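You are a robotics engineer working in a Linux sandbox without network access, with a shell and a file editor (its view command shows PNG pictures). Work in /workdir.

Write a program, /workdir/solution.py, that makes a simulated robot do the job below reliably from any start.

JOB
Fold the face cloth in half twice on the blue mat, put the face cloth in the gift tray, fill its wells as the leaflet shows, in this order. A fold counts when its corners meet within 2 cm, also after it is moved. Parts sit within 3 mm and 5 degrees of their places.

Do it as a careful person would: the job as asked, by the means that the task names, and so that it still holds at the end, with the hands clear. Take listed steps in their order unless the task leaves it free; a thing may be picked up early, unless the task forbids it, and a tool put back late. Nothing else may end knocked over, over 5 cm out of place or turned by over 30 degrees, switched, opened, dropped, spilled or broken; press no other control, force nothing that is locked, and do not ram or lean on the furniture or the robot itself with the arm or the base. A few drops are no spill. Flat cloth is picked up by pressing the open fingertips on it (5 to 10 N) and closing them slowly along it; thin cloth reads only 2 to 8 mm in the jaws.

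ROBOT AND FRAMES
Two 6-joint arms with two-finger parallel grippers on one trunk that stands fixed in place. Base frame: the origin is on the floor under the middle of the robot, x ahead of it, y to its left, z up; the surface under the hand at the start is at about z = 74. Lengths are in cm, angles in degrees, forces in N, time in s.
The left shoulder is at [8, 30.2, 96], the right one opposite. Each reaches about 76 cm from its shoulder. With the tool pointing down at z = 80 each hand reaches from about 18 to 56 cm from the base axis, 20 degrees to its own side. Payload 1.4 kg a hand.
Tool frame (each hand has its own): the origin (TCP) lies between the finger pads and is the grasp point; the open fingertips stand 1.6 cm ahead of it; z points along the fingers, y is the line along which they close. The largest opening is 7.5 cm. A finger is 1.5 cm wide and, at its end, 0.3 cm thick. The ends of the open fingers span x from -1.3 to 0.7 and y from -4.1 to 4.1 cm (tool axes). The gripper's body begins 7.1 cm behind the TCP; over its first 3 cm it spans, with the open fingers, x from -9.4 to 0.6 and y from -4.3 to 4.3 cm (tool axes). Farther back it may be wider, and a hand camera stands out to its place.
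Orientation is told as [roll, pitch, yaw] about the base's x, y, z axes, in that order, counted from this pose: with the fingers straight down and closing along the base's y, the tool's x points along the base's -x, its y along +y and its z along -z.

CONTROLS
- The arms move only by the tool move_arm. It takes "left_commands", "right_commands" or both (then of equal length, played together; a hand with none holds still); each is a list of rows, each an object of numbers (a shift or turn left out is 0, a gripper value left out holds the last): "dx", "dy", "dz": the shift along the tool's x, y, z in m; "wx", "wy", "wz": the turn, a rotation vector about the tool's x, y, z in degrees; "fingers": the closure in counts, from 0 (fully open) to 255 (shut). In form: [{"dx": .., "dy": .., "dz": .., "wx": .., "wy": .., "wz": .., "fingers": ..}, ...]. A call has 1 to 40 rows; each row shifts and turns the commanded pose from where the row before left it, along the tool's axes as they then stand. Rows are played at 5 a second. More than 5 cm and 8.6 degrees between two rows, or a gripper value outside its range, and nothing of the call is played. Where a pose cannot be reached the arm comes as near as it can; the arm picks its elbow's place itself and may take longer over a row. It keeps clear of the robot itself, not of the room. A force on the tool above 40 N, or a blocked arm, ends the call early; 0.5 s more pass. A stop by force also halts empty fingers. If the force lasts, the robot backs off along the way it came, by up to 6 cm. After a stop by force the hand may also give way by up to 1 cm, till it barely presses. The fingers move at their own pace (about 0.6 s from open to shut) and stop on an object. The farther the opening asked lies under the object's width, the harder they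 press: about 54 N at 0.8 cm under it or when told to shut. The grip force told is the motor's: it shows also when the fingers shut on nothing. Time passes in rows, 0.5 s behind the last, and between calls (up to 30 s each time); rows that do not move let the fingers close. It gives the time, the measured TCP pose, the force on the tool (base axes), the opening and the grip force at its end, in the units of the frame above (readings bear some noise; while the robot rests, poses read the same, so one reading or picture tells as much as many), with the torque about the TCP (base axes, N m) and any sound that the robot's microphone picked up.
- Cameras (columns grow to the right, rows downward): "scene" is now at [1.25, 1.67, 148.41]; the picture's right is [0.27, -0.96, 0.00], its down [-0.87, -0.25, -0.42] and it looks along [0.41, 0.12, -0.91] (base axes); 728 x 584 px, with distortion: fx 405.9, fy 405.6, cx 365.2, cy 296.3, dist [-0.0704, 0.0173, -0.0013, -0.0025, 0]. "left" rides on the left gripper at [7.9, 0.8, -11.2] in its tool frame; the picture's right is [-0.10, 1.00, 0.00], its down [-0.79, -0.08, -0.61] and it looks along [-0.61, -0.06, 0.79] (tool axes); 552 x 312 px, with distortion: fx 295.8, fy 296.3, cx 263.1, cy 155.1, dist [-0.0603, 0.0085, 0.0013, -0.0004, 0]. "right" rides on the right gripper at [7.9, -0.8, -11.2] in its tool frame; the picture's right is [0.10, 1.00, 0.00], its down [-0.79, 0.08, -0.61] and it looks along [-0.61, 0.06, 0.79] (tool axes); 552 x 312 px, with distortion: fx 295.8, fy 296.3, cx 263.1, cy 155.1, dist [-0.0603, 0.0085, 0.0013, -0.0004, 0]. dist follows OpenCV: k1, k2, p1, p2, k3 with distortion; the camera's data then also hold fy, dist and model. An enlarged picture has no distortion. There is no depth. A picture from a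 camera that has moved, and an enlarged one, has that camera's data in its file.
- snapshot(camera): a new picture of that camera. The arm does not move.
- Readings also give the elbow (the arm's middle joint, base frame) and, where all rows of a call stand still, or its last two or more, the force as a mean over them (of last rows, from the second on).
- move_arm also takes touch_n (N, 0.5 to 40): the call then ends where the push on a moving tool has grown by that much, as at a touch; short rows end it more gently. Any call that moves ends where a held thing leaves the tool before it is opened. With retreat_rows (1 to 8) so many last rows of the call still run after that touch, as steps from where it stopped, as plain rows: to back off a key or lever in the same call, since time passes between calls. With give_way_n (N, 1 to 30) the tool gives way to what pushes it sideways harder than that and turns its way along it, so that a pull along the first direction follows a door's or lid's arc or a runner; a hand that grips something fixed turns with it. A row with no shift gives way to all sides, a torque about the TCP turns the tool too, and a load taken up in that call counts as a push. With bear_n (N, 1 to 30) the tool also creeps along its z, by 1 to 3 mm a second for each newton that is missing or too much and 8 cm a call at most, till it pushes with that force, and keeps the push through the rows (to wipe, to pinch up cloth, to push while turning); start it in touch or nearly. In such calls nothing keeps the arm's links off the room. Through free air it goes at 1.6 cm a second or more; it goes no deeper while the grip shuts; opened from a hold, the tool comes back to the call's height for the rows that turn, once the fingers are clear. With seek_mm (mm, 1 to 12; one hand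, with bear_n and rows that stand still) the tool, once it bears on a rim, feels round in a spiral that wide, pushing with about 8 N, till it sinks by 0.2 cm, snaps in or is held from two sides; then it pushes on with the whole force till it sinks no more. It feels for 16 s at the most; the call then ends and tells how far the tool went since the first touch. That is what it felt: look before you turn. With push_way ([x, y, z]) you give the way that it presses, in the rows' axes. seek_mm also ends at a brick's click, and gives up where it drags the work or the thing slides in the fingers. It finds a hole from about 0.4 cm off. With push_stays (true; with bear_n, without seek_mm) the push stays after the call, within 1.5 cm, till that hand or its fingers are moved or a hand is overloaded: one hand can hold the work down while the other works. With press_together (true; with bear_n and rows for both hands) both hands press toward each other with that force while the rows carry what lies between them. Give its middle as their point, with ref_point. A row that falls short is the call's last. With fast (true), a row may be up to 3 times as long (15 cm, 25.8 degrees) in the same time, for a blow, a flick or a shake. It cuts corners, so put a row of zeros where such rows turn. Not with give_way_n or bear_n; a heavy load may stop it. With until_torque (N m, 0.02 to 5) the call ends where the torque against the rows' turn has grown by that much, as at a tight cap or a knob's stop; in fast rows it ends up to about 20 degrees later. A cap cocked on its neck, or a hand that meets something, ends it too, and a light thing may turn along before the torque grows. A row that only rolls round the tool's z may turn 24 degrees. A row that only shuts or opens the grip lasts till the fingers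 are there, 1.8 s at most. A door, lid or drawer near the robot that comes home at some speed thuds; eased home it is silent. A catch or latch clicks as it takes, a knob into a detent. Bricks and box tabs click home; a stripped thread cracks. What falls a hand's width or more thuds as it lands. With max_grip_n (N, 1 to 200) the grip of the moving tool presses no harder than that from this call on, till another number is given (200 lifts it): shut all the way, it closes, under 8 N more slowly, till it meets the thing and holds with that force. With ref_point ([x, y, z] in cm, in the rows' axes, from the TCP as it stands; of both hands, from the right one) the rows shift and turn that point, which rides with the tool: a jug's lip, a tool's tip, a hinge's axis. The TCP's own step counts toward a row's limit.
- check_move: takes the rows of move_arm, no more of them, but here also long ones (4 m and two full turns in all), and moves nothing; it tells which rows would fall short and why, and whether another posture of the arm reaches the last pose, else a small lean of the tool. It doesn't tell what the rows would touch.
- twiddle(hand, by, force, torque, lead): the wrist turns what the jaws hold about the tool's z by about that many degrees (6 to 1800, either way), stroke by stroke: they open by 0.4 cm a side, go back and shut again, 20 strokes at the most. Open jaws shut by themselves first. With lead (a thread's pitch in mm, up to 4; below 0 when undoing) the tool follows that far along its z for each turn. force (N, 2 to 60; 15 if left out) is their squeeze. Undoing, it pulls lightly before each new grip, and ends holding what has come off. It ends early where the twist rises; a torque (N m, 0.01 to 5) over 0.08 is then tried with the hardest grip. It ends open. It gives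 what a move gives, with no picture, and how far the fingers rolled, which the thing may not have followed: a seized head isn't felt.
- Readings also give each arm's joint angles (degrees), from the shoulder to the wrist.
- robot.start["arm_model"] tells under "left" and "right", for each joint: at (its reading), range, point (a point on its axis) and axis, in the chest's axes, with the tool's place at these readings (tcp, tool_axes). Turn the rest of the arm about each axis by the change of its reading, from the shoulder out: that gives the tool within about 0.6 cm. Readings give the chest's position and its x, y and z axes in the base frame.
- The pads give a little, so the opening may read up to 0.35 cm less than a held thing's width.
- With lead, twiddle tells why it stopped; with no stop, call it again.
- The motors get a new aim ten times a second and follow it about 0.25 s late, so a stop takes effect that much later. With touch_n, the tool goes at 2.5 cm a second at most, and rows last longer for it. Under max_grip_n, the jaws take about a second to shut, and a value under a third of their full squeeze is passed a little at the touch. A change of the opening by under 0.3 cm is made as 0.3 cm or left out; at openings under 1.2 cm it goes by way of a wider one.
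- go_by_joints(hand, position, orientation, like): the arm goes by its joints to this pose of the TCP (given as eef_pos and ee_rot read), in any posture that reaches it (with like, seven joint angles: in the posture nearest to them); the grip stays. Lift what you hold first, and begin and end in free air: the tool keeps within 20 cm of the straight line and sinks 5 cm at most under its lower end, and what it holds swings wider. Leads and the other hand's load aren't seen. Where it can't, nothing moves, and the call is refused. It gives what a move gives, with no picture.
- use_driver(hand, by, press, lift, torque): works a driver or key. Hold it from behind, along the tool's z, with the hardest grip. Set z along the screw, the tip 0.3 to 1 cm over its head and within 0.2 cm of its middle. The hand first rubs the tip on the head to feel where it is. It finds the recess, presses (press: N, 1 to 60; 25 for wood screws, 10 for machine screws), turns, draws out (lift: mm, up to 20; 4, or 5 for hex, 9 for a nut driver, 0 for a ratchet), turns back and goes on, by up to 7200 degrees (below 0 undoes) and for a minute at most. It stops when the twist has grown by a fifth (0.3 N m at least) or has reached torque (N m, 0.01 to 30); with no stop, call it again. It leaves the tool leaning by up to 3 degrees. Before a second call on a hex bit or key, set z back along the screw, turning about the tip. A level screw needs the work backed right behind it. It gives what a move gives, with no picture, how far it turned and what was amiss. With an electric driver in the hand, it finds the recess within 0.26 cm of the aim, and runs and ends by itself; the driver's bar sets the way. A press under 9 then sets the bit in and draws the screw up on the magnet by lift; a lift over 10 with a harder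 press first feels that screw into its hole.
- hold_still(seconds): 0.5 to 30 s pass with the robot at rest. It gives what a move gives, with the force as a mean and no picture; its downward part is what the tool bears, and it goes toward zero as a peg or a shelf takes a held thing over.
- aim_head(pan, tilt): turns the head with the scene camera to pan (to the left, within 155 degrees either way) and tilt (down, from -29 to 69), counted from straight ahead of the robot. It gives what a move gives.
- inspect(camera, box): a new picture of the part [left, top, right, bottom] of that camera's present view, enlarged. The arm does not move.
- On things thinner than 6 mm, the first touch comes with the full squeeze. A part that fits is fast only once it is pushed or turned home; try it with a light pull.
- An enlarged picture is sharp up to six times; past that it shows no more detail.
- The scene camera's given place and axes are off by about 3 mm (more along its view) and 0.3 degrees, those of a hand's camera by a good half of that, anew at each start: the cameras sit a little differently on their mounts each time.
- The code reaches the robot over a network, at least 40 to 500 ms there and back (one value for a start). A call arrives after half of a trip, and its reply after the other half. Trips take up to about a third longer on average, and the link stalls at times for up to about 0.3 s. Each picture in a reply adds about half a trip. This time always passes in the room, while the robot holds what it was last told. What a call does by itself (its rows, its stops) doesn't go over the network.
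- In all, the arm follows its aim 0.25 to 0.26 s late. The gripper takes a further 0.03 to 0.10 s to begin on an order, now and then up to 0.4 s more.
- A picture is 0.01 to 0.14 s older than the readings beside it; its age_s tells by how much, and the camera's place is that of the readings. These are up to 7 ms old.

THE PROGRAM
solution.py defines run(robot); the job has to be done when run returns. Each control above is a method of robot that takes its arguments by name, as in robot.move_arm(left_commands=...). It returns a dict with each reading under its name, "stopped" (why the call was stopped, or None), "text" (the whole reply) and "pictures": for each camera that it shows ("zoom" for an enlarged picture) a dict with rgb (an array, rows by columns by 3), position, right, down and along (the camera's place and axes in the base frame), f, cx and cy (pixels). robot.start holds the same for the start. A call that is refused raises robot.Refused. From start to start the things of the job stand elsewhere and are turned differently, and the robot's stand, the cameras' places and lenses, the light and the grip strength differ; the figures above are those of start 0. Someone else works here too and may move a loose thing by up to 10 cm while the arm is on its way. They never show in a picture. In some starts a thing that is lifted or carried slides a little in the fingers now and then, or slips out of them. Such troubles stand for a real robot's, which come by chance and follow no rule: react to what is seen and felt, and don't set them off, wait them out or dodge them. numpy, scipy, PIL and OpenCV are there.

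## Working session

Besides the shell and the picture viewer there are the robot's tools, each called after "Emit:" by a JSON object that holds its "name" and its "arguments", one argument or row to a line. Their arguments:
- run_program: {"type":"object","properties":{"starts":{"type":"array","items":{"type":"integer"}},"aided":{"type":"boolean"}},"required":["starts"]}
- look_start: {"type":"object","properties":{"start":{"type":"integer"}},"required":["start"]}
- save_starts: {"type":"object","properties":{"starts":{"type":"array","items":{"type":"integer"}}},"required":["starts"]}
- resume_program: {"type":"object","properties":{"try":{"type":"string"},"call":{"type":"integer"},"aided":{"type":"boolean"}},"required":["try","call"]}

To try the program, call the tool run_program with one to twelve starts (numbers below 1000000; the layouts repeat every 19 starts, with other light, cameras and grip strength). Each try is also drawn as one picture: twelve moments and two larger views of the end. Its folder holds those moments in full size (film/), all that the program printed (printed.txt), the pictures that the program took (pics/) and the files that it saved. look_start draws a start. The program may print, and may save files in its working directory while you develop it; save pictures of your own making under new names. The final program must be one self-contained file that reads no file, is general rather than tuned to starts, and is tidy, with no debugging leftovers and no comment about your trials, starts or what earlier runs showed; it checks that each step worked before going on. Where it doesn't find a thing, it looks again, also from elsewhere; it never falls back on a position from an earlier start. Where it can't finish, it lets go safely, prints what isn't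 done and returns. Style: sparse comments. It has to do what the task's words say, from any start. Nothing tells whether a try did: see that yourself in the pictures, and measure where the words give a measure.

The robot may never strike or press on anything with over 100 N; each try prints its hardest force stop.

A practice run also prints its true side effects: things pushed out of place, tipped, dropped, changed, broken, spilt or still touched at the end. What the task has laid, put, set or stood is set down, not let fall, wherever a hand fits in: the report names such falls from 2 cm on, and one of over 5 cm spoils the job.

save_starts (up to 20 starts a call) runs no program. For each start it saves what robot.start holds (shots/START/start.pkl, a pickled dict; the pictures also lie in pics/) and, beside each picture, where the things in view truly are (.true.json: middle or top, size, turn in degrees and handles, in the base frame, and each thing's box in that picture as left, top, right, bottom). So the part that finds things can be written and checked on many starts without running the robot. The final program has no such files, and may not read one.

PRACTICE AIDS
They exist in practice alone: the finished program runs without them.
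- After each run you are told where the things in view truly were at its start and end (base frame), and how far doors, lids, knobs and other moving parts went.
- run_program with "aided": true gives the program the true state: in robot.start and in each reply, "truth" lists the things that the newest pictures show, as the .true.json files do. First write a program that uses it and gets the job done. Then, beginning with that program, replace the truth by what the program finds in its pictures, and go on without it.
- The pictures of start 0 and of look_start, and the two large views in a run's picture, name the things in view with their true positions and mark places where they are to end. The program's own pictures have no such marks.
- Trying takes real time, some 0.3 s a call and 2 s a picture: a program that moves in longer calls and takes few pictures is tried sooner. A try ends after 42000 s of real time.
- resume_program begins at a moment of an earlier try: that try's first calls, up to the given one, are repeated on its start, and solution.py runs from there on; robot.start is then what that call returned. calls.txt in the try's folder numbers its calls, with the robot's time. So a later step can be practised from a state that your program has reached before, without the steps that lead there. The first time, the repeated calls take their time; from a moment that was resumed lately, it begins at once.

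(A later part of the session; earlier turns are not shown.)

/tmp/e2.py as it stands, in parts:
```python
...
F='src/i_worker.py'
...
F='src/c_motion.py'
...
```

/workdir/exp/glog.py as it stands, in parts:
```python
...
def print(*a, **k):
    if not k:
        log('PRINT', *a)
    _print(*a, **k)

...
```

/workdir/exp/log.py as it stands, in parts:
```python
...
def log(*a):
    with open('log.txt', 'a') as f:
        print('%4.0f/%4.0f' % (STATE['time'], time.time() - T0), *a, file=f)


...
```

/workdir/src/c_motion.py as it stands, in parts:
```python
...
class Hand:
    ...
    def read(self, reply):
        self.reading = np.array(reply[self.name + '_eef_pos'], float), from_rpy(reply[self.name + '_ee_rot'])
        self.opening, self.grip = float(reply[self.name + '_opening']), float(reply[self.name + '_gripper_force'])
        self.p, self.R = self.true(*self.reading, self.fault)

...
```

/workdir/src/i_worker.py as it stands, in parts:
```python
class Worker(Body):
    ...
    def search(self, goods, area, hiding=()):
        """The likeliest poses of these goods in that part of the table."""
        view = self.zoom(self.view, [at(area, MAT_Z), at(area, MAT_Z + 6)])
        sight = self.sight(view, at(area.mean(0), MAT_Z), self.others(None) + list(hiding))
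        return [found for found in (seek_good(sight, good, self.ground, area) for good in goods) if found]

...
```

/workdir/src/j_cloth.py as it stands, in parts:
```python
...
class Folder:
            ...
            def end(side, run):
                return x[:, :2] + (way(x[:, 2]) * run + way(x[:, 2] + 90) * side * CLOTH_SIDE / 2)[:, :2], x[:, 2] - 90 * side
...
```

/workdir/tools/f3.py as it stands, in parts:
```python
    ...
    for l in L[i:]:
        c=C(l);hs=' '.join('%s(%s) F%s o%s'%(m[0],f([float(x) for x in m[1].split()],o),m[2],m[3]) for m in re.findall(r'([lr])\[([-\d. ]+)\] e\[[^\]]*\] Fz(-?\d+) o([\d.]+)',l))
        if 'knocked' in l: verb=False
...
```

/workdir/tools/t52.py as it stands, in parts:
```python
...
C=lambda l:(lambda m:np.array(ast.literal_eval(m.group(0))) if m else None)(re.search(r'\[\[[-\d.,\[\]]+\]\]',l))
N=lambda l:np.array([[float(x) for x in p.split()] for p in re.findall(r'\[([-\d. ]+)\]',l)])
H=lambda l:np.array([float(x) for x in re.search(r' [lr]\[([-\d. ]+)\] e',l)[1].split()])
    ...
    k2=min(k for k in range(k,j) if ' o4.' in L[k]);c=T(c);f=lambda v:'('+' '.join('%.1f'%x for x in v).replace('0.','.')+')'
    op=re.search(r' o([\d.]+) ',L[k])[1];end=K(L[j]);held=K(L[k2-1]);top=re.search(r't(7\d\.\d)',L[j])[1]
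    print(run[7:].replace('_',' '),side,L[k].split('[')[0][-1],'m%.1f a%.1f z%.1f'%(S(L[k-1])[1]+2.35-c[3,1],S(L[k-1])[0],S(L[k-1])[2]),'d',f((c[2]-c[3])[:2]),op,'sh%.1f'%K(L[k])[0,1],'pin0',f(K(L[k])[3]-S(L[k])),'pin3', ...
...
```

View /workdir/pics/a.png

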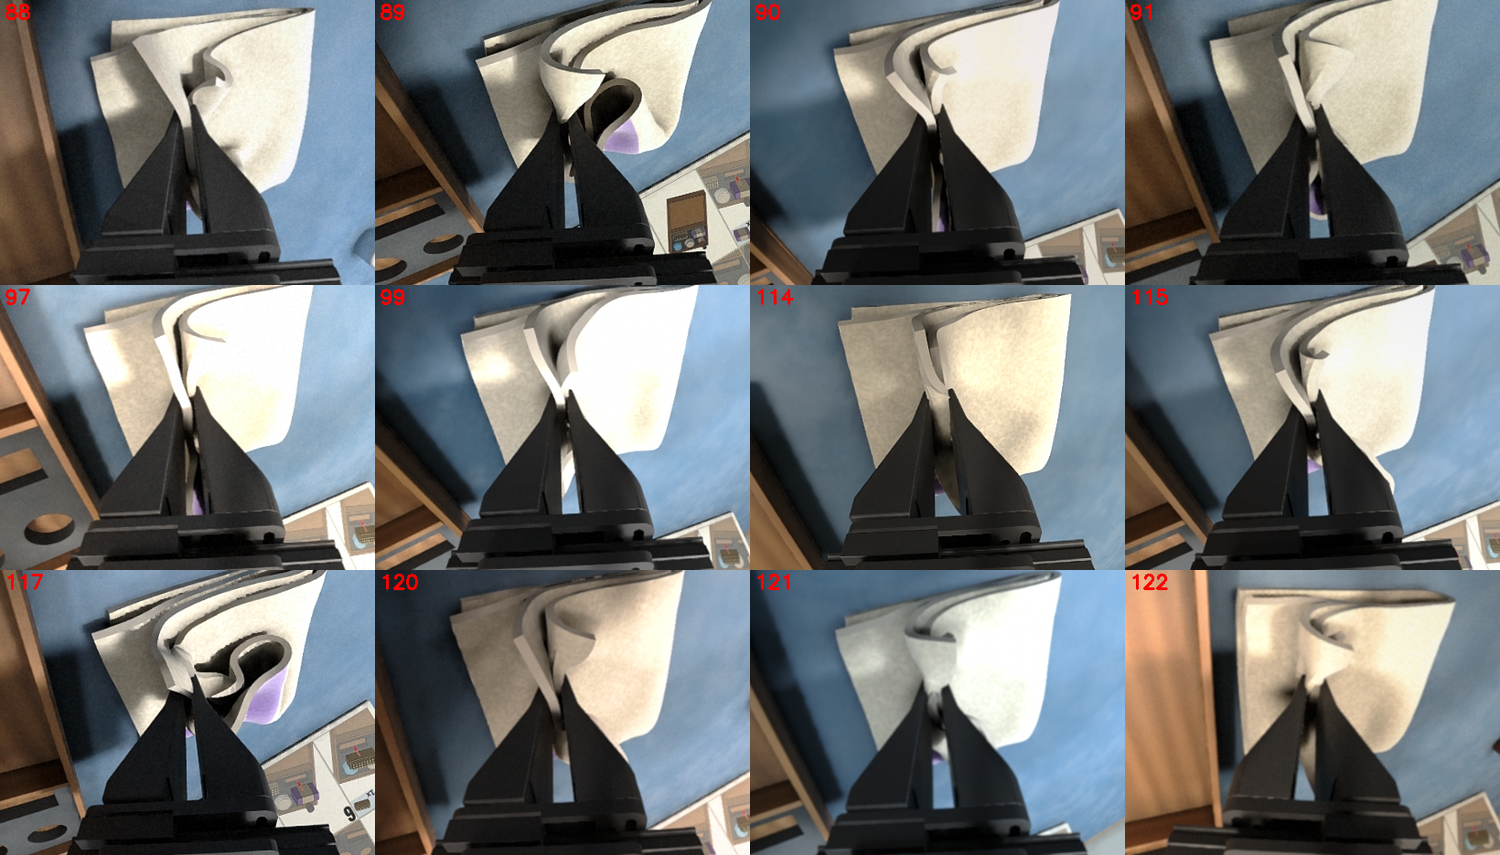

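```bash
cd /workdir; cat > tools/t54.py <<'EOF'
"""spine position (from the quad after fold 2) against the landing of the top corners"""
exec(open('/workdir/tools/t52.py').read().split('for run in')[0])
for run in sys.argv[1:]:
    L=open(f'{run}/log.txt').read().split('\n')
    try: i=[k for k,l in enumerate(L) if '== fold_once' in l][0];j=[k for k,l in enumerate(L) if '== fold_twice' in l][0];q=N([l for l in L[j:] if '< quad' in l][0])
    except IndexError: continue
    k=max(k for k in range(i) if '< laid_corners' in L[k]);seen=N(L[k]);true=C(L[k-2])[[1,0],:2];off=(seen-true).mean(0)
    k=max(k for k in range(i,j) if 'max_grip' in L[k])
    c=C(L[k-2])[[1,2,3,0]];e=(c[0]-c[3])[:2];e/=np.linalg.norm(e);M=np.array([[-e[1],e[0]],e]);end=C(L[j])[[1,2,3,0],:2];T=lambda p:(p-end[0])@M.T
    q=T(q-off);end=T(end)
    print(run[7:],'spine near %.1f far %.1f'%(q[3,1],q[2,1]),'open near %.1f far %.1f'%(q[0,1],q[1,1]),'c2',end[1],'c3',end[2],'c0',end[3],'pred %.1f'%(2*(q[3,1]+13.1)))
EOF
python3 tools/t54.py data/r028_* data/r029_* data/r030_* 2>&1 | cut -c1-200
```

```text
28_70 spine near -12.8 far -13.6 open near 1.5 far -0.2 c2 [0.3 0.9] c3 [1.  1.7] c0 [2.3 0.5] pred 0.6
28_71 spine near -13.2 far -13.3 open near 1.4 far 0.0 c2 [0.7 1. ] c3 [0.8 1.3] c0 [ 1.2 -0.2] pred -0.1
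28_73 spine near -13.4 far -13.2 open near 0.9 far 0.1 c2 [-0.3  0.7] c3 [-0.6  0.8] c0 [ 0.1 -0.7] pred -0.7
28_74 spine near -11.6 far -11.5 open near 3.1 far 2.4 c2 [0.2 0.8] c3 [-0.1  3.2] c0 [0.4 2.5] pred 2.9
28_75 spine near -12.8 far -13.2 open near 1.7 far 0.1 c2 [-0.4  0.5] c3 [0.3 1.6] c0 [ 1.3 -0.2] pred 0.6
28_76 spine near -12.0 far -12.2 open near 3.0 far 0.9 c2 [0.4 1.2] c3 [0.6 2.9] c0 [1.5 1.5] pred 2.2
28_77 spine near -12.9 far -13.2 open near 1.6 far 0.1 c2 [-0.2  0.6] c3 [0.6 1.6] c0 [ 1.2 -0.3] pred 0.3
28_78 spine near -12.8 far -12.7 open near 1.6 far 0.7 c2 [0.4 1. ] c3 [-0.4  1.5] c0 [0.4 0.1] pred 0.7
28_79 spine near -12.6 far -13.1 open near 1.8 far 0.2 c2 [0.1 1.2] c3 [1.1 2.1] c0 [2.1 0.9] pred 1.0
29_88 spine near -13.2 far -12.9 open near 1.7 far 0.7 c2 [1.8 1.5] c3 [-0.1  0.8] c0 [ 1.4 -1.4] pred -0.2
29_89 spine near -13.4 far -14.2 open near 1.1 far -0.5 c2 [0.4 0.7] c3 [0.1 1.4] c0 [ 2.2 -0.9] pred -0.6
29_90 spine near -13.1 far -13.2 open near 1.2 far 0.3 c2 [0.4 1.1] c3 [-0.1  1.3] c0 [0.9 0.2] pred 0.1
29_91 spine near -12.9 far -12.8 open near 1.5 far 0.7 c2 [0.4 1.2] c3 [-0.6  1. ] c0 [-0.1 -0. ] pred 0.3
29_97 spine near -12.7 far -12.6 open near 1.4 far 0.7 c2 [0.4 1.3] c3 [-0.6  1.2] c0 [0.3 0.2] pred 0.7
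29_99 spine near -13.8 far -13.5 open near 1.1 far 0.1 c2 [0.1 0.9] c3 [-0.8 -0.6] c0 [-0.4 -1.6] pred -1.3
30_114 spine near -13.8 far -13.7 open near 1.0 far -0.2 c2 [0.6 1. ] c3 [-0.3 -0.1] c0 [ 0.3 -1.9] pred -1.5
30_115 spine near -13.3 far -13.7 open near 1.0 far -0.5 c2 [0.3 0.8] c3 [0.4 1. ] c0 [ 1.1 -0.6] pred -0.5
30_117 spine near -12.6 far -13.4 open near 2.0 far 0.0 c2 [0.4 1.2] c3 [1.3 2.2] c0 [2.1 0.4] pred 0.9
30_120 spine near -13.4 far -13.3 open near 1.0 far 0.1 c2 [0.2 0.9] c3 [-0.3  0.8] c0 [ 0.3 -0.3] pred -0.5
30_121 spine near -13.4 far -13.2 open near 0.8 far -0.1 c2 [0.1 0.8] c3 [-0.2  0.9] c0 [ 0.1 -0.5] pred -0.6
30_122 spine near -13.0 far -12.8 open near 1.7 far 0.6 c2 [ 0.  -0.1] c3 [0.1 1.4] c0 [ 0.4 -0.2] pred 0.1
```

```bash
cd /workdir; cat > tools/t55.py <<'EOF'
"""the transfer, stage by stage"""
exec(open('/workdir/tools/t52.py').read().split('for run in')[0])
f=lambda v:'('+' '.join('%.1f'%x for x in v).replace('0.','.')+')'
P=lambda l:{k:np.array([float(a),float(b)]) for k,a,b in re.findall(r'(\d-\d)\((\S+) (\S+)\)',l)}
for run in sys.argv[1:]:
    L=open(f'{run}/log.txt').read().split('\n')
    try: i=[k for k,l in enumerate(L) if '== fold_twice' in l or 'BEFORE' in l][-1];j=[k for k,l in enumerate(L) if '== to_tray' in l][0]
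    except IndexError: continue
    k=max(k for k in range(i) if '< laid_corners' in L[k]);seen=N(L[k]);true=C(L[k-2])[[1,0],:2];off=np.r_[(seen-true).mean(0),0]
    k=max(k for k in range(i,j) if 'max_grip' in L[k]);q=N([l for l in L[i:k] if '< quad' in l][-1]);e=q[0]-q[3];e/=np.linalg.norm(e);M=np.array([[-e[1],e[0],0],[*e,0],[0,0,1]])
    c=C(L[k-3])[[1,2,3,0]];T=lambda p:(p-np.r_[c[0,:2],74])@M.T;S=lambda l:T(H(l)-off-[0,0,1.6])
    a,b=P(L[i]),P(L[j]);F=lambda l:re.search(r'Fz(-?\d+)',l)[1];k2=min(m for m in range(k,j) if re.search(r' o6\.\d\d',L[m]))
    pin=T(C(L[k])[[1,2,3,0]])-S(L[k])
    print(run[7:],L[k].split('[')[0][-1],'land',f(S(L[k-1])),'F'+F(L[k-1]),'o'+re.search(r' o([\d.]+) ',L[k])[1],'z',f(pin[:,2]),'| rel z%.1f F%s F%s'%(H(L[k2])[2]-76.1,F(L[k2-1]),F(L[k2])),
      'c0z %.1f'%(c[3,2]-74),'was',f([a['2-1'][0],a['3-2'][0],-a['3-0'][0]]),'da',f([(b['2-1']-a['2-1'])[0],(b['3-2']-a['3-2'])[0],(a['3-0']-b['3-0'])[0]]),'sum %.1f'%(a['1-0']-b['1-0'])[0],'do %.1f'%(b['1-0']-a['1-0'])[1],'z1 %.1f'%(C(L[j])[1,2]-74.5))
EOF
python3 tools/t55.py data/r028_* data/r029_* data/r030_* 2>&1 | cut -c1-200
```

```text
29_88 l land (1.9 -2.7 .6) F8 o1.08 z (-.3 2.9 1.6 4.1) | rel z1.4 F8 F4 c0z 3.8 was (1.8 -1.9 1.5) da (-1.3 .9 -.8) sum -1.2 do 1.6 z1 0.3
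29_89 r land (1.8 -2.8 1.0) F11 o1.11 z (-.3 1.3 2.5 2.3) | rel z1.4 F16 F4 c0z 2.5 was (.4 -.3 2.2) da (-.1 -.8 .6) sum -0.2 do 0.2 z1 0.3
29_90 r land (1.5 -2.7 .9) F12 o1.14 z (.7 1.3 1.9 4.3) | rel z1.4 F7 F1 c0z 3.0 was (.4 -.5 1.0) da (-1.8 -.3 .2) sum -1.9 do 0.0 z1 1.3
29_91 l land (.8 -2.7 .5) F10 o1.17 z (.2 1.3 1.7 5.1) | rel z1.2 F2 F2 c0z 2.7 was (.4 -1.0 .5) da (-.4 -.3 -.3) sum -1.0 do -0.8 z1 0.3
29_97 l land (1.5 -2.6 .4) F4 o1.05 z (1.1 1.7 2.5 5.0) | rel z1.5 F6 F2 c0z 3.0 was (.4 -1.0 .9) da (-.8 -.6 -.6) sum -2.0 do 0.1 z1 0.3
29_99 r land (1.3 -2.9 .9) F11 o1.30 z (.3 2.1 2.2 3.3) | rel z1.4 F5 F1 c0z 2.5 was (.1 -.9 .5) da (-.1 -.3 -.1) sum -0.6 do -0.7 z1 0.3
30_115 r land (2.1 -3.0 1.0) F11 o1.39 z (-.0 .1 1.5 4.4) | rel z1.4 F10 F3 c0z 2.7 was (.2 .1 .6) da (.2 .0 -.5) sum -0.3 do -0.5 z1 0.3
30_117 r land (1.9 -1.9 .6) F10 o1.42 z (.6 1.7 3.5 2.8) | rel z1.2 F6 F0 c0z 2.3 was (.4 .8 .7) da (-.4 -.5 -.1) sum -1.0 do -0.8 z1 0.5
30_120 r land (2.1 -3.1 .9) F10 o1.28 z (.6 1.3 1.8 4.1) | rel z1.3 F10 F3 c0z 2.6 was (.2 -.5 .4) da (.3 -.5 -.2) sum -0.5 do 0.0 z1 0.3
30_121 r land (1.9 -3.3 .6) F11 o1.15 z (-.3 1.0 2.2 3.8) | rel z1.3 F6 F-1 c0z 2.6 was (-.1 -.2 .2) da (.4 -.8 .0) sum -0.4 do -0.6 z1 0.3
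30_122 r land (2.5 -3.2 1.0) F12 o1.16 z (-.7 .6 2.1 3.5) | rel z1.4 F8 F3 c0z 2.8 was (.0 .2 -.1) da (.3 -.1 -.1) sum 0.1 do -0.2 z1 0.3
```

```bash
cd /workdir && wc -l src/*.py && cat src/j_cloth.py
```

```text
   136 src/a_geom.py
    86 src/b_kin.py
   187 src/c_motion.py
   223 src/d_wood.py
    50 src/e_colour.py
   271 src/f_goods.py
   117 src/g_clothsee.py
    77 src/h_room.py
   253 src/i_worker.py
   427 src/j_cloth.py
   339 src/k_pack.py
    17 src/z_run.py
  2183 total


class Hold:
    """A hand at a point of the cloth's edge, or at many. A stage is: run in from that point, height, tip, opening."""

    def __init__(self, hand, flip, lean, edge, inward, floor=MAT_Z):
        self.hand, self.flip, self.lean = hand, flip, lean
        self.edge, self.inward = at(edge, floor), inward

    def moved(self, edge, inward, floor=MAT_Z):
        return Hold(self.hand, self.flip, self.lean, edge, inward, floor)

    def pose(self, stage):
        R = tipped(self.inward + 90 * self.flip, self.lean, self.inward, stage[2])
        p = self.edge + way(self.inward) * stage[0] + UP * stage[1] - R @ FINGERTIP
        return p, np.broadcast_to(R, p.shape + (3,))

    def path(self, stages):
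        return [self.pose(stage) for stage in stages]

    def ease(self, room, stages):
        ease = np.full(self.edge.shape[:-1] or 1, 1.8)
        for stage in stages:
            p, R = self.pose(stage)
            left = ease > 0
            if left.any():
                ease[left] = np.minimum(ease[left], room.ease(self.hand, p.reshape(-1, 3)[left], R.reshape(-1, 3, 3)[left], stage[3]))
        return ease


class Pinch:
    """The inner finger stands on the cloth at this depth, and the outer one slides in from beside the edge."""

    def __init__(self, depth, tip, press=0, least=0.0, held=0.0):
        self.depth, self.tip, self.press, self.least, self.held = depth, tip, press, least, held
        self.opening = (depth + 0.9) / way(tip)[0]
        self.stages = [self.stage(self.opening), self.stage(0.4, 4)]

    def stage(self, opening, lift=0):
        half = way(self.tip) * opening / 2
        return self.depth - half[0], 0.1 + half[1] + lift, self.tip, opening


class Folder:
    """Spreads the cloth, folds it twice and puts it in the tray."""
    CORNER, END, STACK, UNPINCH = Pinch(3.2, 0, 7, 0.15), Pinch(3.8, 4, 9, 0.58), Pinch(6.0, 10, 9, 0.5, 1.3), Pinch(6.0, 0)
    INSET, END_FROM_CREASE, END_SHIFT, STRIPE, STACK_FROM_END = 2.0, 9.8, 0.35, 10.7, 4.2
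    # The second fold draws the outer layer in. For that, the first leaves the top layer askew, its two corners ahead by these.
    SKEW, LEEWAY = 1.1, np.array([-0.65, 0.8])
    HANG = [(2, 17, 25, 0.4)] + [(-4, 28.4, 25, 0.4)] * 4
    LAY = [(-3, 25.9, 25, 0.4), (3.5, 21.9, 25, 0.4), (15.5, 9.9, 25, 0.4)]
    BACK = [(12, 10, 25, 0.4), (7, 6, 25, 0.4), (2.8, 2.6, 25, 0.4)]
    DROP = [(2.4, 1.7, 25, 3.0), (-0.3, 5.2, 17, 3.0), (-1.3, 9.1, 0, 3.0)]
    END_UP = [(7, 4.3, 0, 0.8), (13.8, 8.5, -10, 0.8)]
    END_DOWN = [(-7.3, 6.5, -25, 0.8), (-4.1, 4, -25, 0.8), (-4.5, 4, -25, 0.8)]
    END_DROP = [(-4.1, 3, -25, 4.3), (-2.7, 3.5, 0, 4.3), (0.3, 4.1, 20, 4.3), (3.3, 4.6, 20, 4.3), (3.6, 8.5, 10, 4.3)]
    STACK_UP = [(8, 4.5, 25, 1.2), (11, 9, 25, 1.2), (12, 15.5, 25, 1.2)]
    STACK_DOWN = [(14, 15, 25, 1.2), (14, 9.5, 25, 1.2), (10.5, 6.5, 25, 1.2), (8, 4.5, 25, 1.2)]
    STACK_DROP = [(6.2, 2.6, 12, 1.2), UNPINCH.stage(1.2, 1.8), UNPINCH.stage(6.6, 1.1), UNPINCH.stage(6.6, 7)]

    def __init__(self, worker):
        self.worker, self.room = worker, worker.room
        self.ahead, self.side, self.seen, self.done = 0.0, 1, None, 0
        self.ways = list(product(worker.hands, (1, -1), (0, 15, 30, -15)))

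    def mask(self, view, area, in_tray=False):
        w = self.worker
        hidden = cover(view, [w.board.box()] + [w.tray.box()] * (not in_tray) + [f.solid() for f in w.found.values()], 2)
        shown = cover(view, [at(area, MAT_Z)]) & cover(view, [at(w.mat_area, MAT_Z)]) & ~(hidden | w.robot_in(view))
        return cloth_mask(view, w.mat, shown, in_tray)

    def outline(self, round_about=None, levels=(CLOTH_TOP,), in_tray=False):
        """The cloth's outline, from an enlarged picture of that area or of where it is found."""
        w = self.worker
        if round_about is None:
            view = w.snap()
            self.seen = self.mask(view, rectangle(((w.back - w.mat_front) / 2, 55), ((w.back + w.mat_front) / 2, 15)))
            round_about = outline_of(view, self.seen)
            if not len(round_about):
                raise Mishap('the cloth is not to be seen')
        low, high = round_about[:, :2].min(0) - 3, round_about[:, :2].max(0) + 3
        low[0] = max(low[0], w.mat_front + 0.3)
        area = rectangle((high - low) / 2, (high + low) / 2)
        view = w.zoom(w.view, at(area, MAT_Z + 1))
        return outline_of(view, self.mask(view, area, in_tray), levels)

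    def quad(self, layers, length):
        """The corners of the folded cloth, if it lies square with about that length."""
        quad = quad_of(self.outline(levels=CLOTH_TOP + np.array([0, 0.8 * (layers - 1)])), self.ahead)
        if quad is None or abs(dist(quad, np.roll(quad, -1, 0)) - [CLOTH_SIDE / 2, length] * 2).max() > 2.6:
            raise Mishap('the folded cloth does not lie square')
        self.ahead = heading(quad[2] - quad[1]) - 90
        return quad

    def unmoved(self):
        """Whether what shows of the cloth's rim is where it was seen."""
        w, view = self.worker, self.worker.snap()
        cloth, mat = cloth_and_mat(view, w.mat)
        clear = w.robot_in(view) == 0
        inside = clear & ndi.binary_erosion(self.seen, iterations=3)
        return (mat > np.maximum(cloth, 0.4))[inside].sum() < 30 + 0.03 * inside.sum()

    def sighted(self, hold, height):
        """The hold, moved onto the cloth's edge as the hand's own camera sees it."""
        w, out = self.worker, -way(hold.inward)
        view, ends = w.snap(hold.hand), hold.edge + np.cross(UP, out) * [[-1.8], [1.8]]
        beside = cover(view, [np.vstack([ends + out * run for run in (-0.5, 2)])])
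        shares = cloth_and_mat(view, mat_colour(view, beside) if beside.sum() > 100 else w.mat)
        offsets = edge_offsets(view, *shares, ends[:, :2], out, MAT_Z + height, 1.8)
        return hold if offsets is None else hold.moved(hold.edge + out * offsets.mean(), hold.inward)

    def slide(self, hold, stages, openings, shift=0.0, **options):
        """Moves the hand in step with its fingers, which are quicker by a row."""
        poses = hold.path(stages[1:] + stages[-1:] * 2)
        self.worker.move({hold.hand: [(p + shift, R, opening) for (p, R), opening in zip(poses, np.r_[openings, openings[-1]])]}, **options)

    def pinch(self, hold, pinch):
        """Gives how far from its aim the hand came down."""
        w, hand = self.worker, hold.hand
        above, R = hold.pose(pinch.stage(pinch.opening))
        w.go(hand, above + UP * 1.3)
        w.settle([hand])
        push = dict(bear_n=pinch.press, push_way=(R.T @ -UP).tolist())
        w.stay(hand, 7, may_stop=True, **dict(push, bear_n=3.0))
        w.stay(hand, 7, may_stop=True, **push)
        miss, openings = hand.p - above, np.linspace(pinch.opening, 0, 9)
        self.slide(hold, [pinch.stage(a) for a in openings.clip(pinch.held)], openings, miss, may_stop=True, max_grip_n=200, **push)
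        if hand.opening > pinch.held + 1.4 or hand.grip < 5:
            w.jaws([hand], 0)
        caught = hand.opening
        w.go(hand, hand.p + UP * 1.5)
        if caught < pinch.least or hand.opening < 0.15:
            raise Mishap('the %s fingers did not catch the cloth' % hand.name)
        return miss

    def grasp(self, holds, pinch):
        w = self.worker
        for hold in holds:
            w.jaws([hold.hand], pinch.opening)
            w.travel(hold.hand, *hold.pose(pinch.stage(pinch.opening, 4)))
        if not self.unmoved():
            raise Mishap('the cloth was moved')
        if w.tray_moved():
            raise Mishap('the tray was moved')
        return [self.pinch(self.sighted(hold, 0.5), pinch) for hold in holds]

    def carry(self, holds, stages, step=1.5):
        self.worker.move({hold.hand: hold.path(stages) for hold in holds}, step=step)
        if any(hold.hand.opening < 0.15 for hold in holds):
            raise Mishap('the cloth slipped from the fingers')

    def hanging(self, hands):
        """A solid round the cloth that hangs from these hands."""
        spread = 5 if len(hands) > 1 else 8
        below = [hand.p + grid((-spread, spread), (-spread, spread), (0, MAT_Z - hand.p[2])) for hand in hands]
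        return [np.vstack(below)]

    def let_go(self, holds, stages):
        w, hands = self.worker, [hold.hand for hold in holds]
        self.carry(holds, stages[:1])
        w.jaws(hands, stages[0][3])
        self.carry(holds, stages[1:], 2)
        w.park(*hands)

    def corner_hold(self, hand, flip, lean, corner, yaw, side):
        """A hand on the edge that leaves the corner with that heading; side is 1 at the edge's left end."""
        return Hold(hand, flip, lean, corner + way(yaw)[..., :2] * self.INSET, yaw - 90 * side)

    def corner_holds(self, ends):
        """For the right and the left hand, the ways to hold its end of an edge."""
        return [[self.corner_hold(hand, hand.side, lean, *end, hand.side) for lean in leans]
                for hand, end, leans in zip(self.worker.hands[::-1], ends, ((20, 30, 10, 38), (10, 20, 0, 30)))]

    def apart(self, *holds):
        """The gap between the two hands as they pinch."""
        one, other = (Room.BALLS[:, :3] @ R.T + p for p, R in (hold.pose(self.CORNER.stage(0.4)) for hold in holds))
        return (dist(one[:, None], other) - Room.BALLS[:, 3:] - Room.BALLS[:, 3]).min()

    def plan_corners(self, pairs):
        """Holds for both hands on one of these pairs of corners, or None."""
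        for right, left in pairs:
            ways = self.corner_holds([(right.p, right.ahead), (left.p, left.behind)])
            ways = [[(hold.ease(self.room, self.CORNER.stages)[0], i, hold) for i, hold in enumerate(some)] for some in ways]
            fit, holds = max(((min(one, other, self.apart(a, b) - 1.5, 1.0) - (i + j) / 50, [a, b])
                              for (one, i, a), (other, j, b) in product(*ways)), key=lambda option: option[0])
            if fit > 0.45:
                return holds

    def gaps(self, rims):
        return np.minimum(self.room.gap(rims, far=5.0), rims[..., 0].min(-1) - self.worker.mat_front + 1)

    def drags(self, outline, held, other, side):
        """Ways to drag one corner till its edge is taut: how well both hands then get at that edge, the hold, and where it ends."""
        goals = held.p + grid(np.arange(-20, 21, 2), np.arange(-20, 21, 2))
        goals = goals[dist(goals, other.p) > (25 if other.flaw < 2.2 else 32)]
        if held.flaw > 3.5 or not len(goals):
            return
        trails = goals + unit(other.p - goals) * np.minimum(dist(goals, other.p), 26.5)[:, None]
        rim, yaws = outline[::8], heading(trails - goals)
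        share = (dist(rim, other.p) / (dist(rim, other.p) + dist(rim, held.p)))[:, None]
        swept = rim + share * (goals - held.p)[:, None] + (1 - share) * (trails - other.p)[:, None]
        value = np.minimum(self.gaps(at(swept, MAT_Z)), 3.5) / 2 - dist(goals, held.p) / 15 - held.flaw / 5
        ways = self.corner_holds([(goals, yaws), (trails, yaws + 180)][::-side])
        value += np.min([np.max([hold.ease(self.room, self.CORNER.stages) for hold in some], 0) for some in ways], 0).clip(-3, 1.3)
        some, yaw = np.argsort(-value)[:25], held.behind if side > 0 else held.ahead
        for how in self.ways:
            hold, there = self.corner_hold(*how, held.p, yaw, side), self.corner_hold(*how, goals[some], yaws[some], side)
            ease = np.minimum(hold.ease(self.room, self.CORNER.stages), there.ease(self.room, self.DROP)).clip(max=1.0)
            total = value[some] + ease + 5 * (ease > 0.3) - abs(hold.lean) / 100 - abs(wrap(yaws[some] - yaw)) / 150
            best = total.argmax()
            if ease[best] > 0:
                yield total[best], hold, hold.moved(there.edge[best], there.inward[best])

    def plan_drag(self, outline, pairs):
        """Where no two corners show on one edge, a corner's edge is drawn out of the heap."""
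        edges = [(pair[k], pair[1 - k], 2 * k - 1) for pair in pairs[:1] for k in (0, 1)]
        edges = edges or [(corner, Corner(outline, round((corner.run - side * CLOTH_SIDE) / 0.2)), side)
                          for corner in corners_of(outline)[:3] for side in (1, -1)]
        drags = [drag for edge in edges for drag in self.drags(outline, *edge)]
        if not drags:
            raise Mishap('no corner of the cloth is in reach')
        return max(drags, key=lambda drag: drag[0])[1:]

    def free_corners(self):
        """Holds on two corners of one edge; the cloth is dragged by one corner until there are such."""
        for _ in range(4):
            outline = self.outline()
            pairs = corner_pairs(outline)
            holds = self.plan_corners(pairs)
            if holds:
                return holds
            hold, there = self.plan_drag(outline, pairs)
            self.grasp([hold], self.CORNER)
            self.carry([there], self.BACK[-1:])
            self.let_go([there], self.DROP)
        raise Mishap('two corners of the cloth could not be got at')

    def edge_hold(self, hand, lean, origin, ahead):
        """A hand at its end of the edge that has its middle at origin."""
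        return Hold(hand, -hand.side, lean, origin + way(ahead + 90)[..., :2] * hand.side * (CLOTH_SIDE / 2 - self.INSET), ahead)

    def tray_holds(self, hold, middle):
        """The four ways to lay the cloth in the tray; middle is from the held edge to its middle, along and across."""
        tray = self.worker.tray
        inward = tray.pose[2] + 90 * np.arange(4)
        return hold.moved(tray.world(Tray.COMPARTMENT) - turn(UP, inward) @ at(middle, 0), inward, MAT_Z + Tray.FLOOR)

    def plan_spread(self, holds):
        """Where to lay the cloth out so that all later steps are in reach: its near edge's middle, heading, leans, and the end to fold over."""
        w, room = self.worker, self.room
        x = grid(np.arange(max(27, w.mat_front + 4.5), 39, 1.5), np.arange(-2, 38, 0.75), np.arange(-18, 19, 6))
        rim = along(rectangle((8.5, CLOTH_SIDE / 2), (8.5, 0)), 1.5)[0]
        gaps = self.gaps(at(x[:, None, :2], MAT_Z) + at(rim, 0) @ turn(UP, x[:, 2]).swapaxes(1, 2))
        x, gaps = (a[gaps > min(1.5, gaps.max() - 0.5)] for a in (x, gaps))
        leans, stages = (10, 20, 30), [self.HANG[-1], self.LAY[-1]] + self.DROP
        first = np.array([[self.edge_hold(hold.hand, lean, x[:, :2], x[:, 2]).ease(room, stages) - abs(lean - hold.lean) / 40
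                           for lean in leans] for hold in holds])
        keep = np.argsort(-first.max(1).min(0) - np.minimum(gaps, 3.5) / 2)[:300]
        x, gaps, first, scores = x[keep], gaps[keep], first[..., keep], []
        for side in (1, -1):
            def end(side, run):
                return x[:, :2] + (way(x[:, 2]) * run + way(x[:, 2] + 90) * side * CLOTH_SIDE / 2)[:, :2], x[:, 2] - 90 * side
            second = [self.second_ease(Hold(*how, *end(side, 4.5)), end(-side, 4.5)[0]) for how in self.ways]
            near = x[:, :2] - way(x[:, 2] + 90)[:, :2] * side * (CLOTH_SIDE / 2 - self.STACK_FROM_END)
            third = [self.stack_ease(Hold(*how, near, x[:, 2]), (7.5, side * (7 - self.STACK_FROM_END))).max(0) for how in self.ways]
            ease = np.array([*first.max(1), np.max(second, 0), np.max(third, 0)])
            scores.append(ease.min(0) + 0.1 * ease.sum(0) + np.minimum(gaps, 3.5) / 2 - abs(x[:, 2]) / 60 - x[:, 0] / 60 + 0.15 * side)
        other, best = np.unravel_index(np.argmax(scores), np.shape(scores))
        return x[best, :2], x[best, 2], [leans[e[:, best].argmax()] for e in first], 1 - 2 * other

    def fold_once(self):
        """Hangs the cloth by two corners, lays over half of it down, and brings those corners back onto the other two."""
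        w, holds = self.worker, self.free_corners()
        origin, ahead, leans, self.side = self.plan_spread(holds)
        hands = [hold.hand for hold in holds]

        def edge():
            return [self.edge_hold(hand, lean, origin, ahead) for hand, lean in zip(hands, leans)]
        self.grasp(holds, self.CORNER)
        self.carry(holds, [self.CORNER.stage(0.4, 6.5)], 2.5)
        w.settle(hands, 0.3, 1)
        self.carry(edge(), self.HANG, 2.5)
        if w.tray_moved(self.hanging(hands)):
            origin, ahead, leans, self.side = self.plan_spread(holds)
            self.carry(edge(), self.HANG[1:], 2.5)
        for again in range(3):
            if again:
                self.carry(edge(), self.LAY[1::-1] + self.HANG[1:], 2.5)
            self.carry(edge(), self.LAY)
            corners = self.laid_corners(origin, ahead)
            if corners is not None:
                break
        else:
            raise Mishap('the cloth did not lie out flat')
        self.ahead, leeway = heading(corners[1] - corners[0]) - 90, self.LEEWAY[::-self.side]
        origin, ahead = self.advanced(corners.mean(0) - way(self.ahead + 90)[:2] * self.side * self.SKEW, self.ahead, leeway)
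        self.carry(edge(), self.BACK)
        w.settle(hands, 0.2, 2)
        for _ in range(2):
            leads = self.corner_leads(corners)
            if leads is None or abs(leads - leeway).max() < 0.35:
                break
            origin, ahead = self.advanced(origin, ahead, 0.8 * (leeway - leads).clip(-1.5, 1.5))
            self.carry(edge(), self.BACK[-1:])
            w.settle(hands, 0.15, 2)
        self.let_go(edge(), self.DROP)

    def laid_corners(self, origin, ahead):
        """The right and the left corner that lie on the mat; None unless a straight edge runs between them."""
        outline = self.outline(origin + rectangle((5, 15), (2, 0)) @ turn(UP, ahead)[:2, :2].T)
        found = [corner for corner in corners_of(outline) if corner.flaw < 3]
        ends = [origin + way(ahead + 90 * side)[:2] * CLOTH_SIDE / 2 for side in (-1, 1)]
        corners = np.array([min((corner.p for corner in found), key=lambda p: dist(p, end), default=origin) for end in ends])
        if dist(corners, ends).max() < 6 and abs(dist(*corners) - CLOTH_SIDE) < 1.3:
            run, off = ((outline - corners.mean(0)) @ turn(UP, heading(corners[1] - corners[0]))[:2, :2]).T
            if np.ptp(off[(abs(run) < 12.5) & (off > -4)]) < 0.85:
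                return corners

    def advanced(self, origin, ahead, shifts):
        """An edge's middle and heading after its right and left corner have gone ahead by these."""
        return origin + way(ahead)[:2] * shifts.mean(), ahead - np.degrees((shifts[1] - shifts[0]) / CLOTH_SIDE)

    def corner_leads(self, corners):
        """How far the two held corners would come to lie ahead of these, told by the stripe on the top layer."""
        w, out = self.worker, way(self.ahead)
        view = w.zoom(w.view, [at(corners, MAT_Z) + out * run for run in (-3, 17)])
        shares = colour_shares(view, w.mat)
        return edge_offsets(view, shares['cream'] + shares['white'], shares['purple'], corners + out[:2] * self.STRIPE, out, MAT_Z + 2)

    def second_ease(self, hold, goal):
        return np.minimum(hold.ease(self.room, self.END.stages + self.END_UP[-1:]),
                          hold.moved(goal, hold.inward).ease(self.room, self.END_DOWN[:1] + self.END_DROP)) - abs(hold.lean) / 60

    def fold_twice(self):
        """Brings one end over onto the other."""
        w, quad = self.worker, self.quad(2, CLOTH_SIDE)
        start, goal = (quad[j] + unit(quad[k] - quad[j]) * self.END_FROM_CREASE for k, j in ((3, 2), (0, 1))[::self.side])
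        goal = goal + way(self.ahead)[:2] * self.END_SHIFT
        hold = max((Hold(*how, start, self.ahead - 90 * self.side) for how in self.ways),
                   key=lambda hold: min(self.second_ease(hold, goal)[0], 1.2 - abs(hold.lean) / 60) + 0.1 * hold.flip * self.side)
        miss, = self.grasp([hold], self.END)
        over = hold.moved(goal, hold.inward)
        w.move({hold.hand: hold.path(self.END_UP) + over.path(self.END_DOWN)}, step=1.5)
        out = way(hold.inward)
        over = over.moved(self.sighted(over, 1.5).edge + miss - 2 * out * (miss @ out), over.inward)
        self.carry([over], self.END_DOWN[-1:])
        w.settle([hold.hand], 0.15, 2)
        self.let_go([over], self.END_DROP)

    def stack_ease(self, hold, middle):
        there = self.tray_holds(hold, middle).ease(self.room, self.STACK_DOWN[:2] + self.STACK_DROP)
        return np.minimum(hold.ease(self.room, self.STACK.stages + self.STACK_UP[-1:]), there[:, None]) - abs(hold.lean) / 60

    def near_edge(self, quad):
        """Where the folded cloth is held, the heading in from there, and the way from there to its middle."""
        open_end, spine = quad[[0, 3][::self.side]]
        edge, inward = open_end + unit(spine - open_end) * self.STACK_FROM_END, heading(quad[0] - quad[3]) + 90
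        return edge, inward, turn(UP, -inward)[:2, :2] @ (quad.mean(0) - edge) + [0.4, 0]

    def unpinch(self, hold):
        """Lets go while the inner finger pins the layers, so that they do not slide."""
        w, openings = self.worker, np.linspace(1.2, 6.6, 7)
        self.carry([hold], self.STACK_DROP[:2])
        w.settle([hold.hand], 0.2, 1)
        self.carry([hold], [self.UNPINCH.stage(1.2, 1.1)])
        self.slide(hold, [self.UNPINCH.stage(a, 1.1) for a in openings], openings)
        self.carry([hold], self.STACK_DROP[-1:])
        w.park(hold.hand)

    def to_tray(self):
        """Lifts the folded cloth by its near edge and drags it down into the tray."""
        w, (edge, inward, middle) = self.worker, self.near_edge(self.quad(4, CLOTH_SIDE / 2))

        def scores(hold):
            turns = wrap(self.tray_holds(hold, middle).inward - inward)
            return np.minimum(self.stack_ease(hold, middle)[:, 0], 1.2 - abs(hold.lean) / 60) - abs(turns) / 600
        hold = max((Hold(*how, edge, inward) for how in self.ways), key=lambda hold: scores(hold).max())
        hand = hold.hand
        self.grasp([hold], self.STACK)
        self.carry([hold], self.STACK_UP)
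        w.settle([hand], 0.3, 1)
        for _ in range(4):
            there, best = self.tray_holds(hold, middle), scores(hold).argmax()
            over = hold.moved(there.edge[best], there.inward[best], there.edge[best, 2])
            above = over.pose(self.STACK_DOWN[0])
            w.move({hand: list(zip(*hand.kin.arc(hand.aim, above, 4))) + [above] * 3}, step=2.5)
            if not w.tray_moved(self.hanging([hand])):
                self.carry([over], self.STACK_DOWN[1:])
                if not w.tray_moved(self.hanging([hand])):
                    break
                self.carry([over], self.STACK_UP)
        self.unpinch(over)
        self.ahead = over.inward
        self.check_in_tray()

    def check_in_tray(self):
        w = self.worker
        w.find_tray()
        area = w.tray.world(at(rectangle((9.5, 9.5), Tray.COMPARTMENT[:2]), 0))
        outline = self.outline(area, CLOTH_TOP + Tray.FLOOR + np.array([0, 2.4]), True)
        if len(outline) < 150 or outside_by(area[:, :2], outline).max() > 1.5:
            raise Mishap('the cloth does not lie in the tray')
        w.cloth_packed = True

    def back_off(self):
        """Lays down what the hands hold of the cloth, and takes them away."""
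        w = self.worker
        for hand in w.hands:
            hand.resync()
        holding = [hand for hand in w.hands if hand.width == 0 and hand.opening > 0.15]
        if holding:
            drops = [max(0, hand.p[2] - MAT_Z - 7) for hand in holding]
            w.move({hand: [(hand.p + drop * (way(self.ahead) / 2 - UP), hand.R)] for hand, drop in zip(holding, drops)}, 1.5, may_stop=True)
        away = [hand for hand in w.hands if not w.parked(hand)]
        if away:
            w.jaws(away, 4.0, may_stop=True)
            w.move({hand: [(at(hand.p, max(hand.p[2], MAT_Z + 12)), hand.R)] for hand in away}, 2, may_stop=True)
        for hand in away:
            w.park(hand)

    def step(self):
        self.worker.survey()
        (self.fold_once, self.fold_twice, self.to_tray)[self.done]()
        self.done += 1

    def fold_and_pack(self):
        persist(self.step, self.back_off, lambda: self.done == 3, 10)
```

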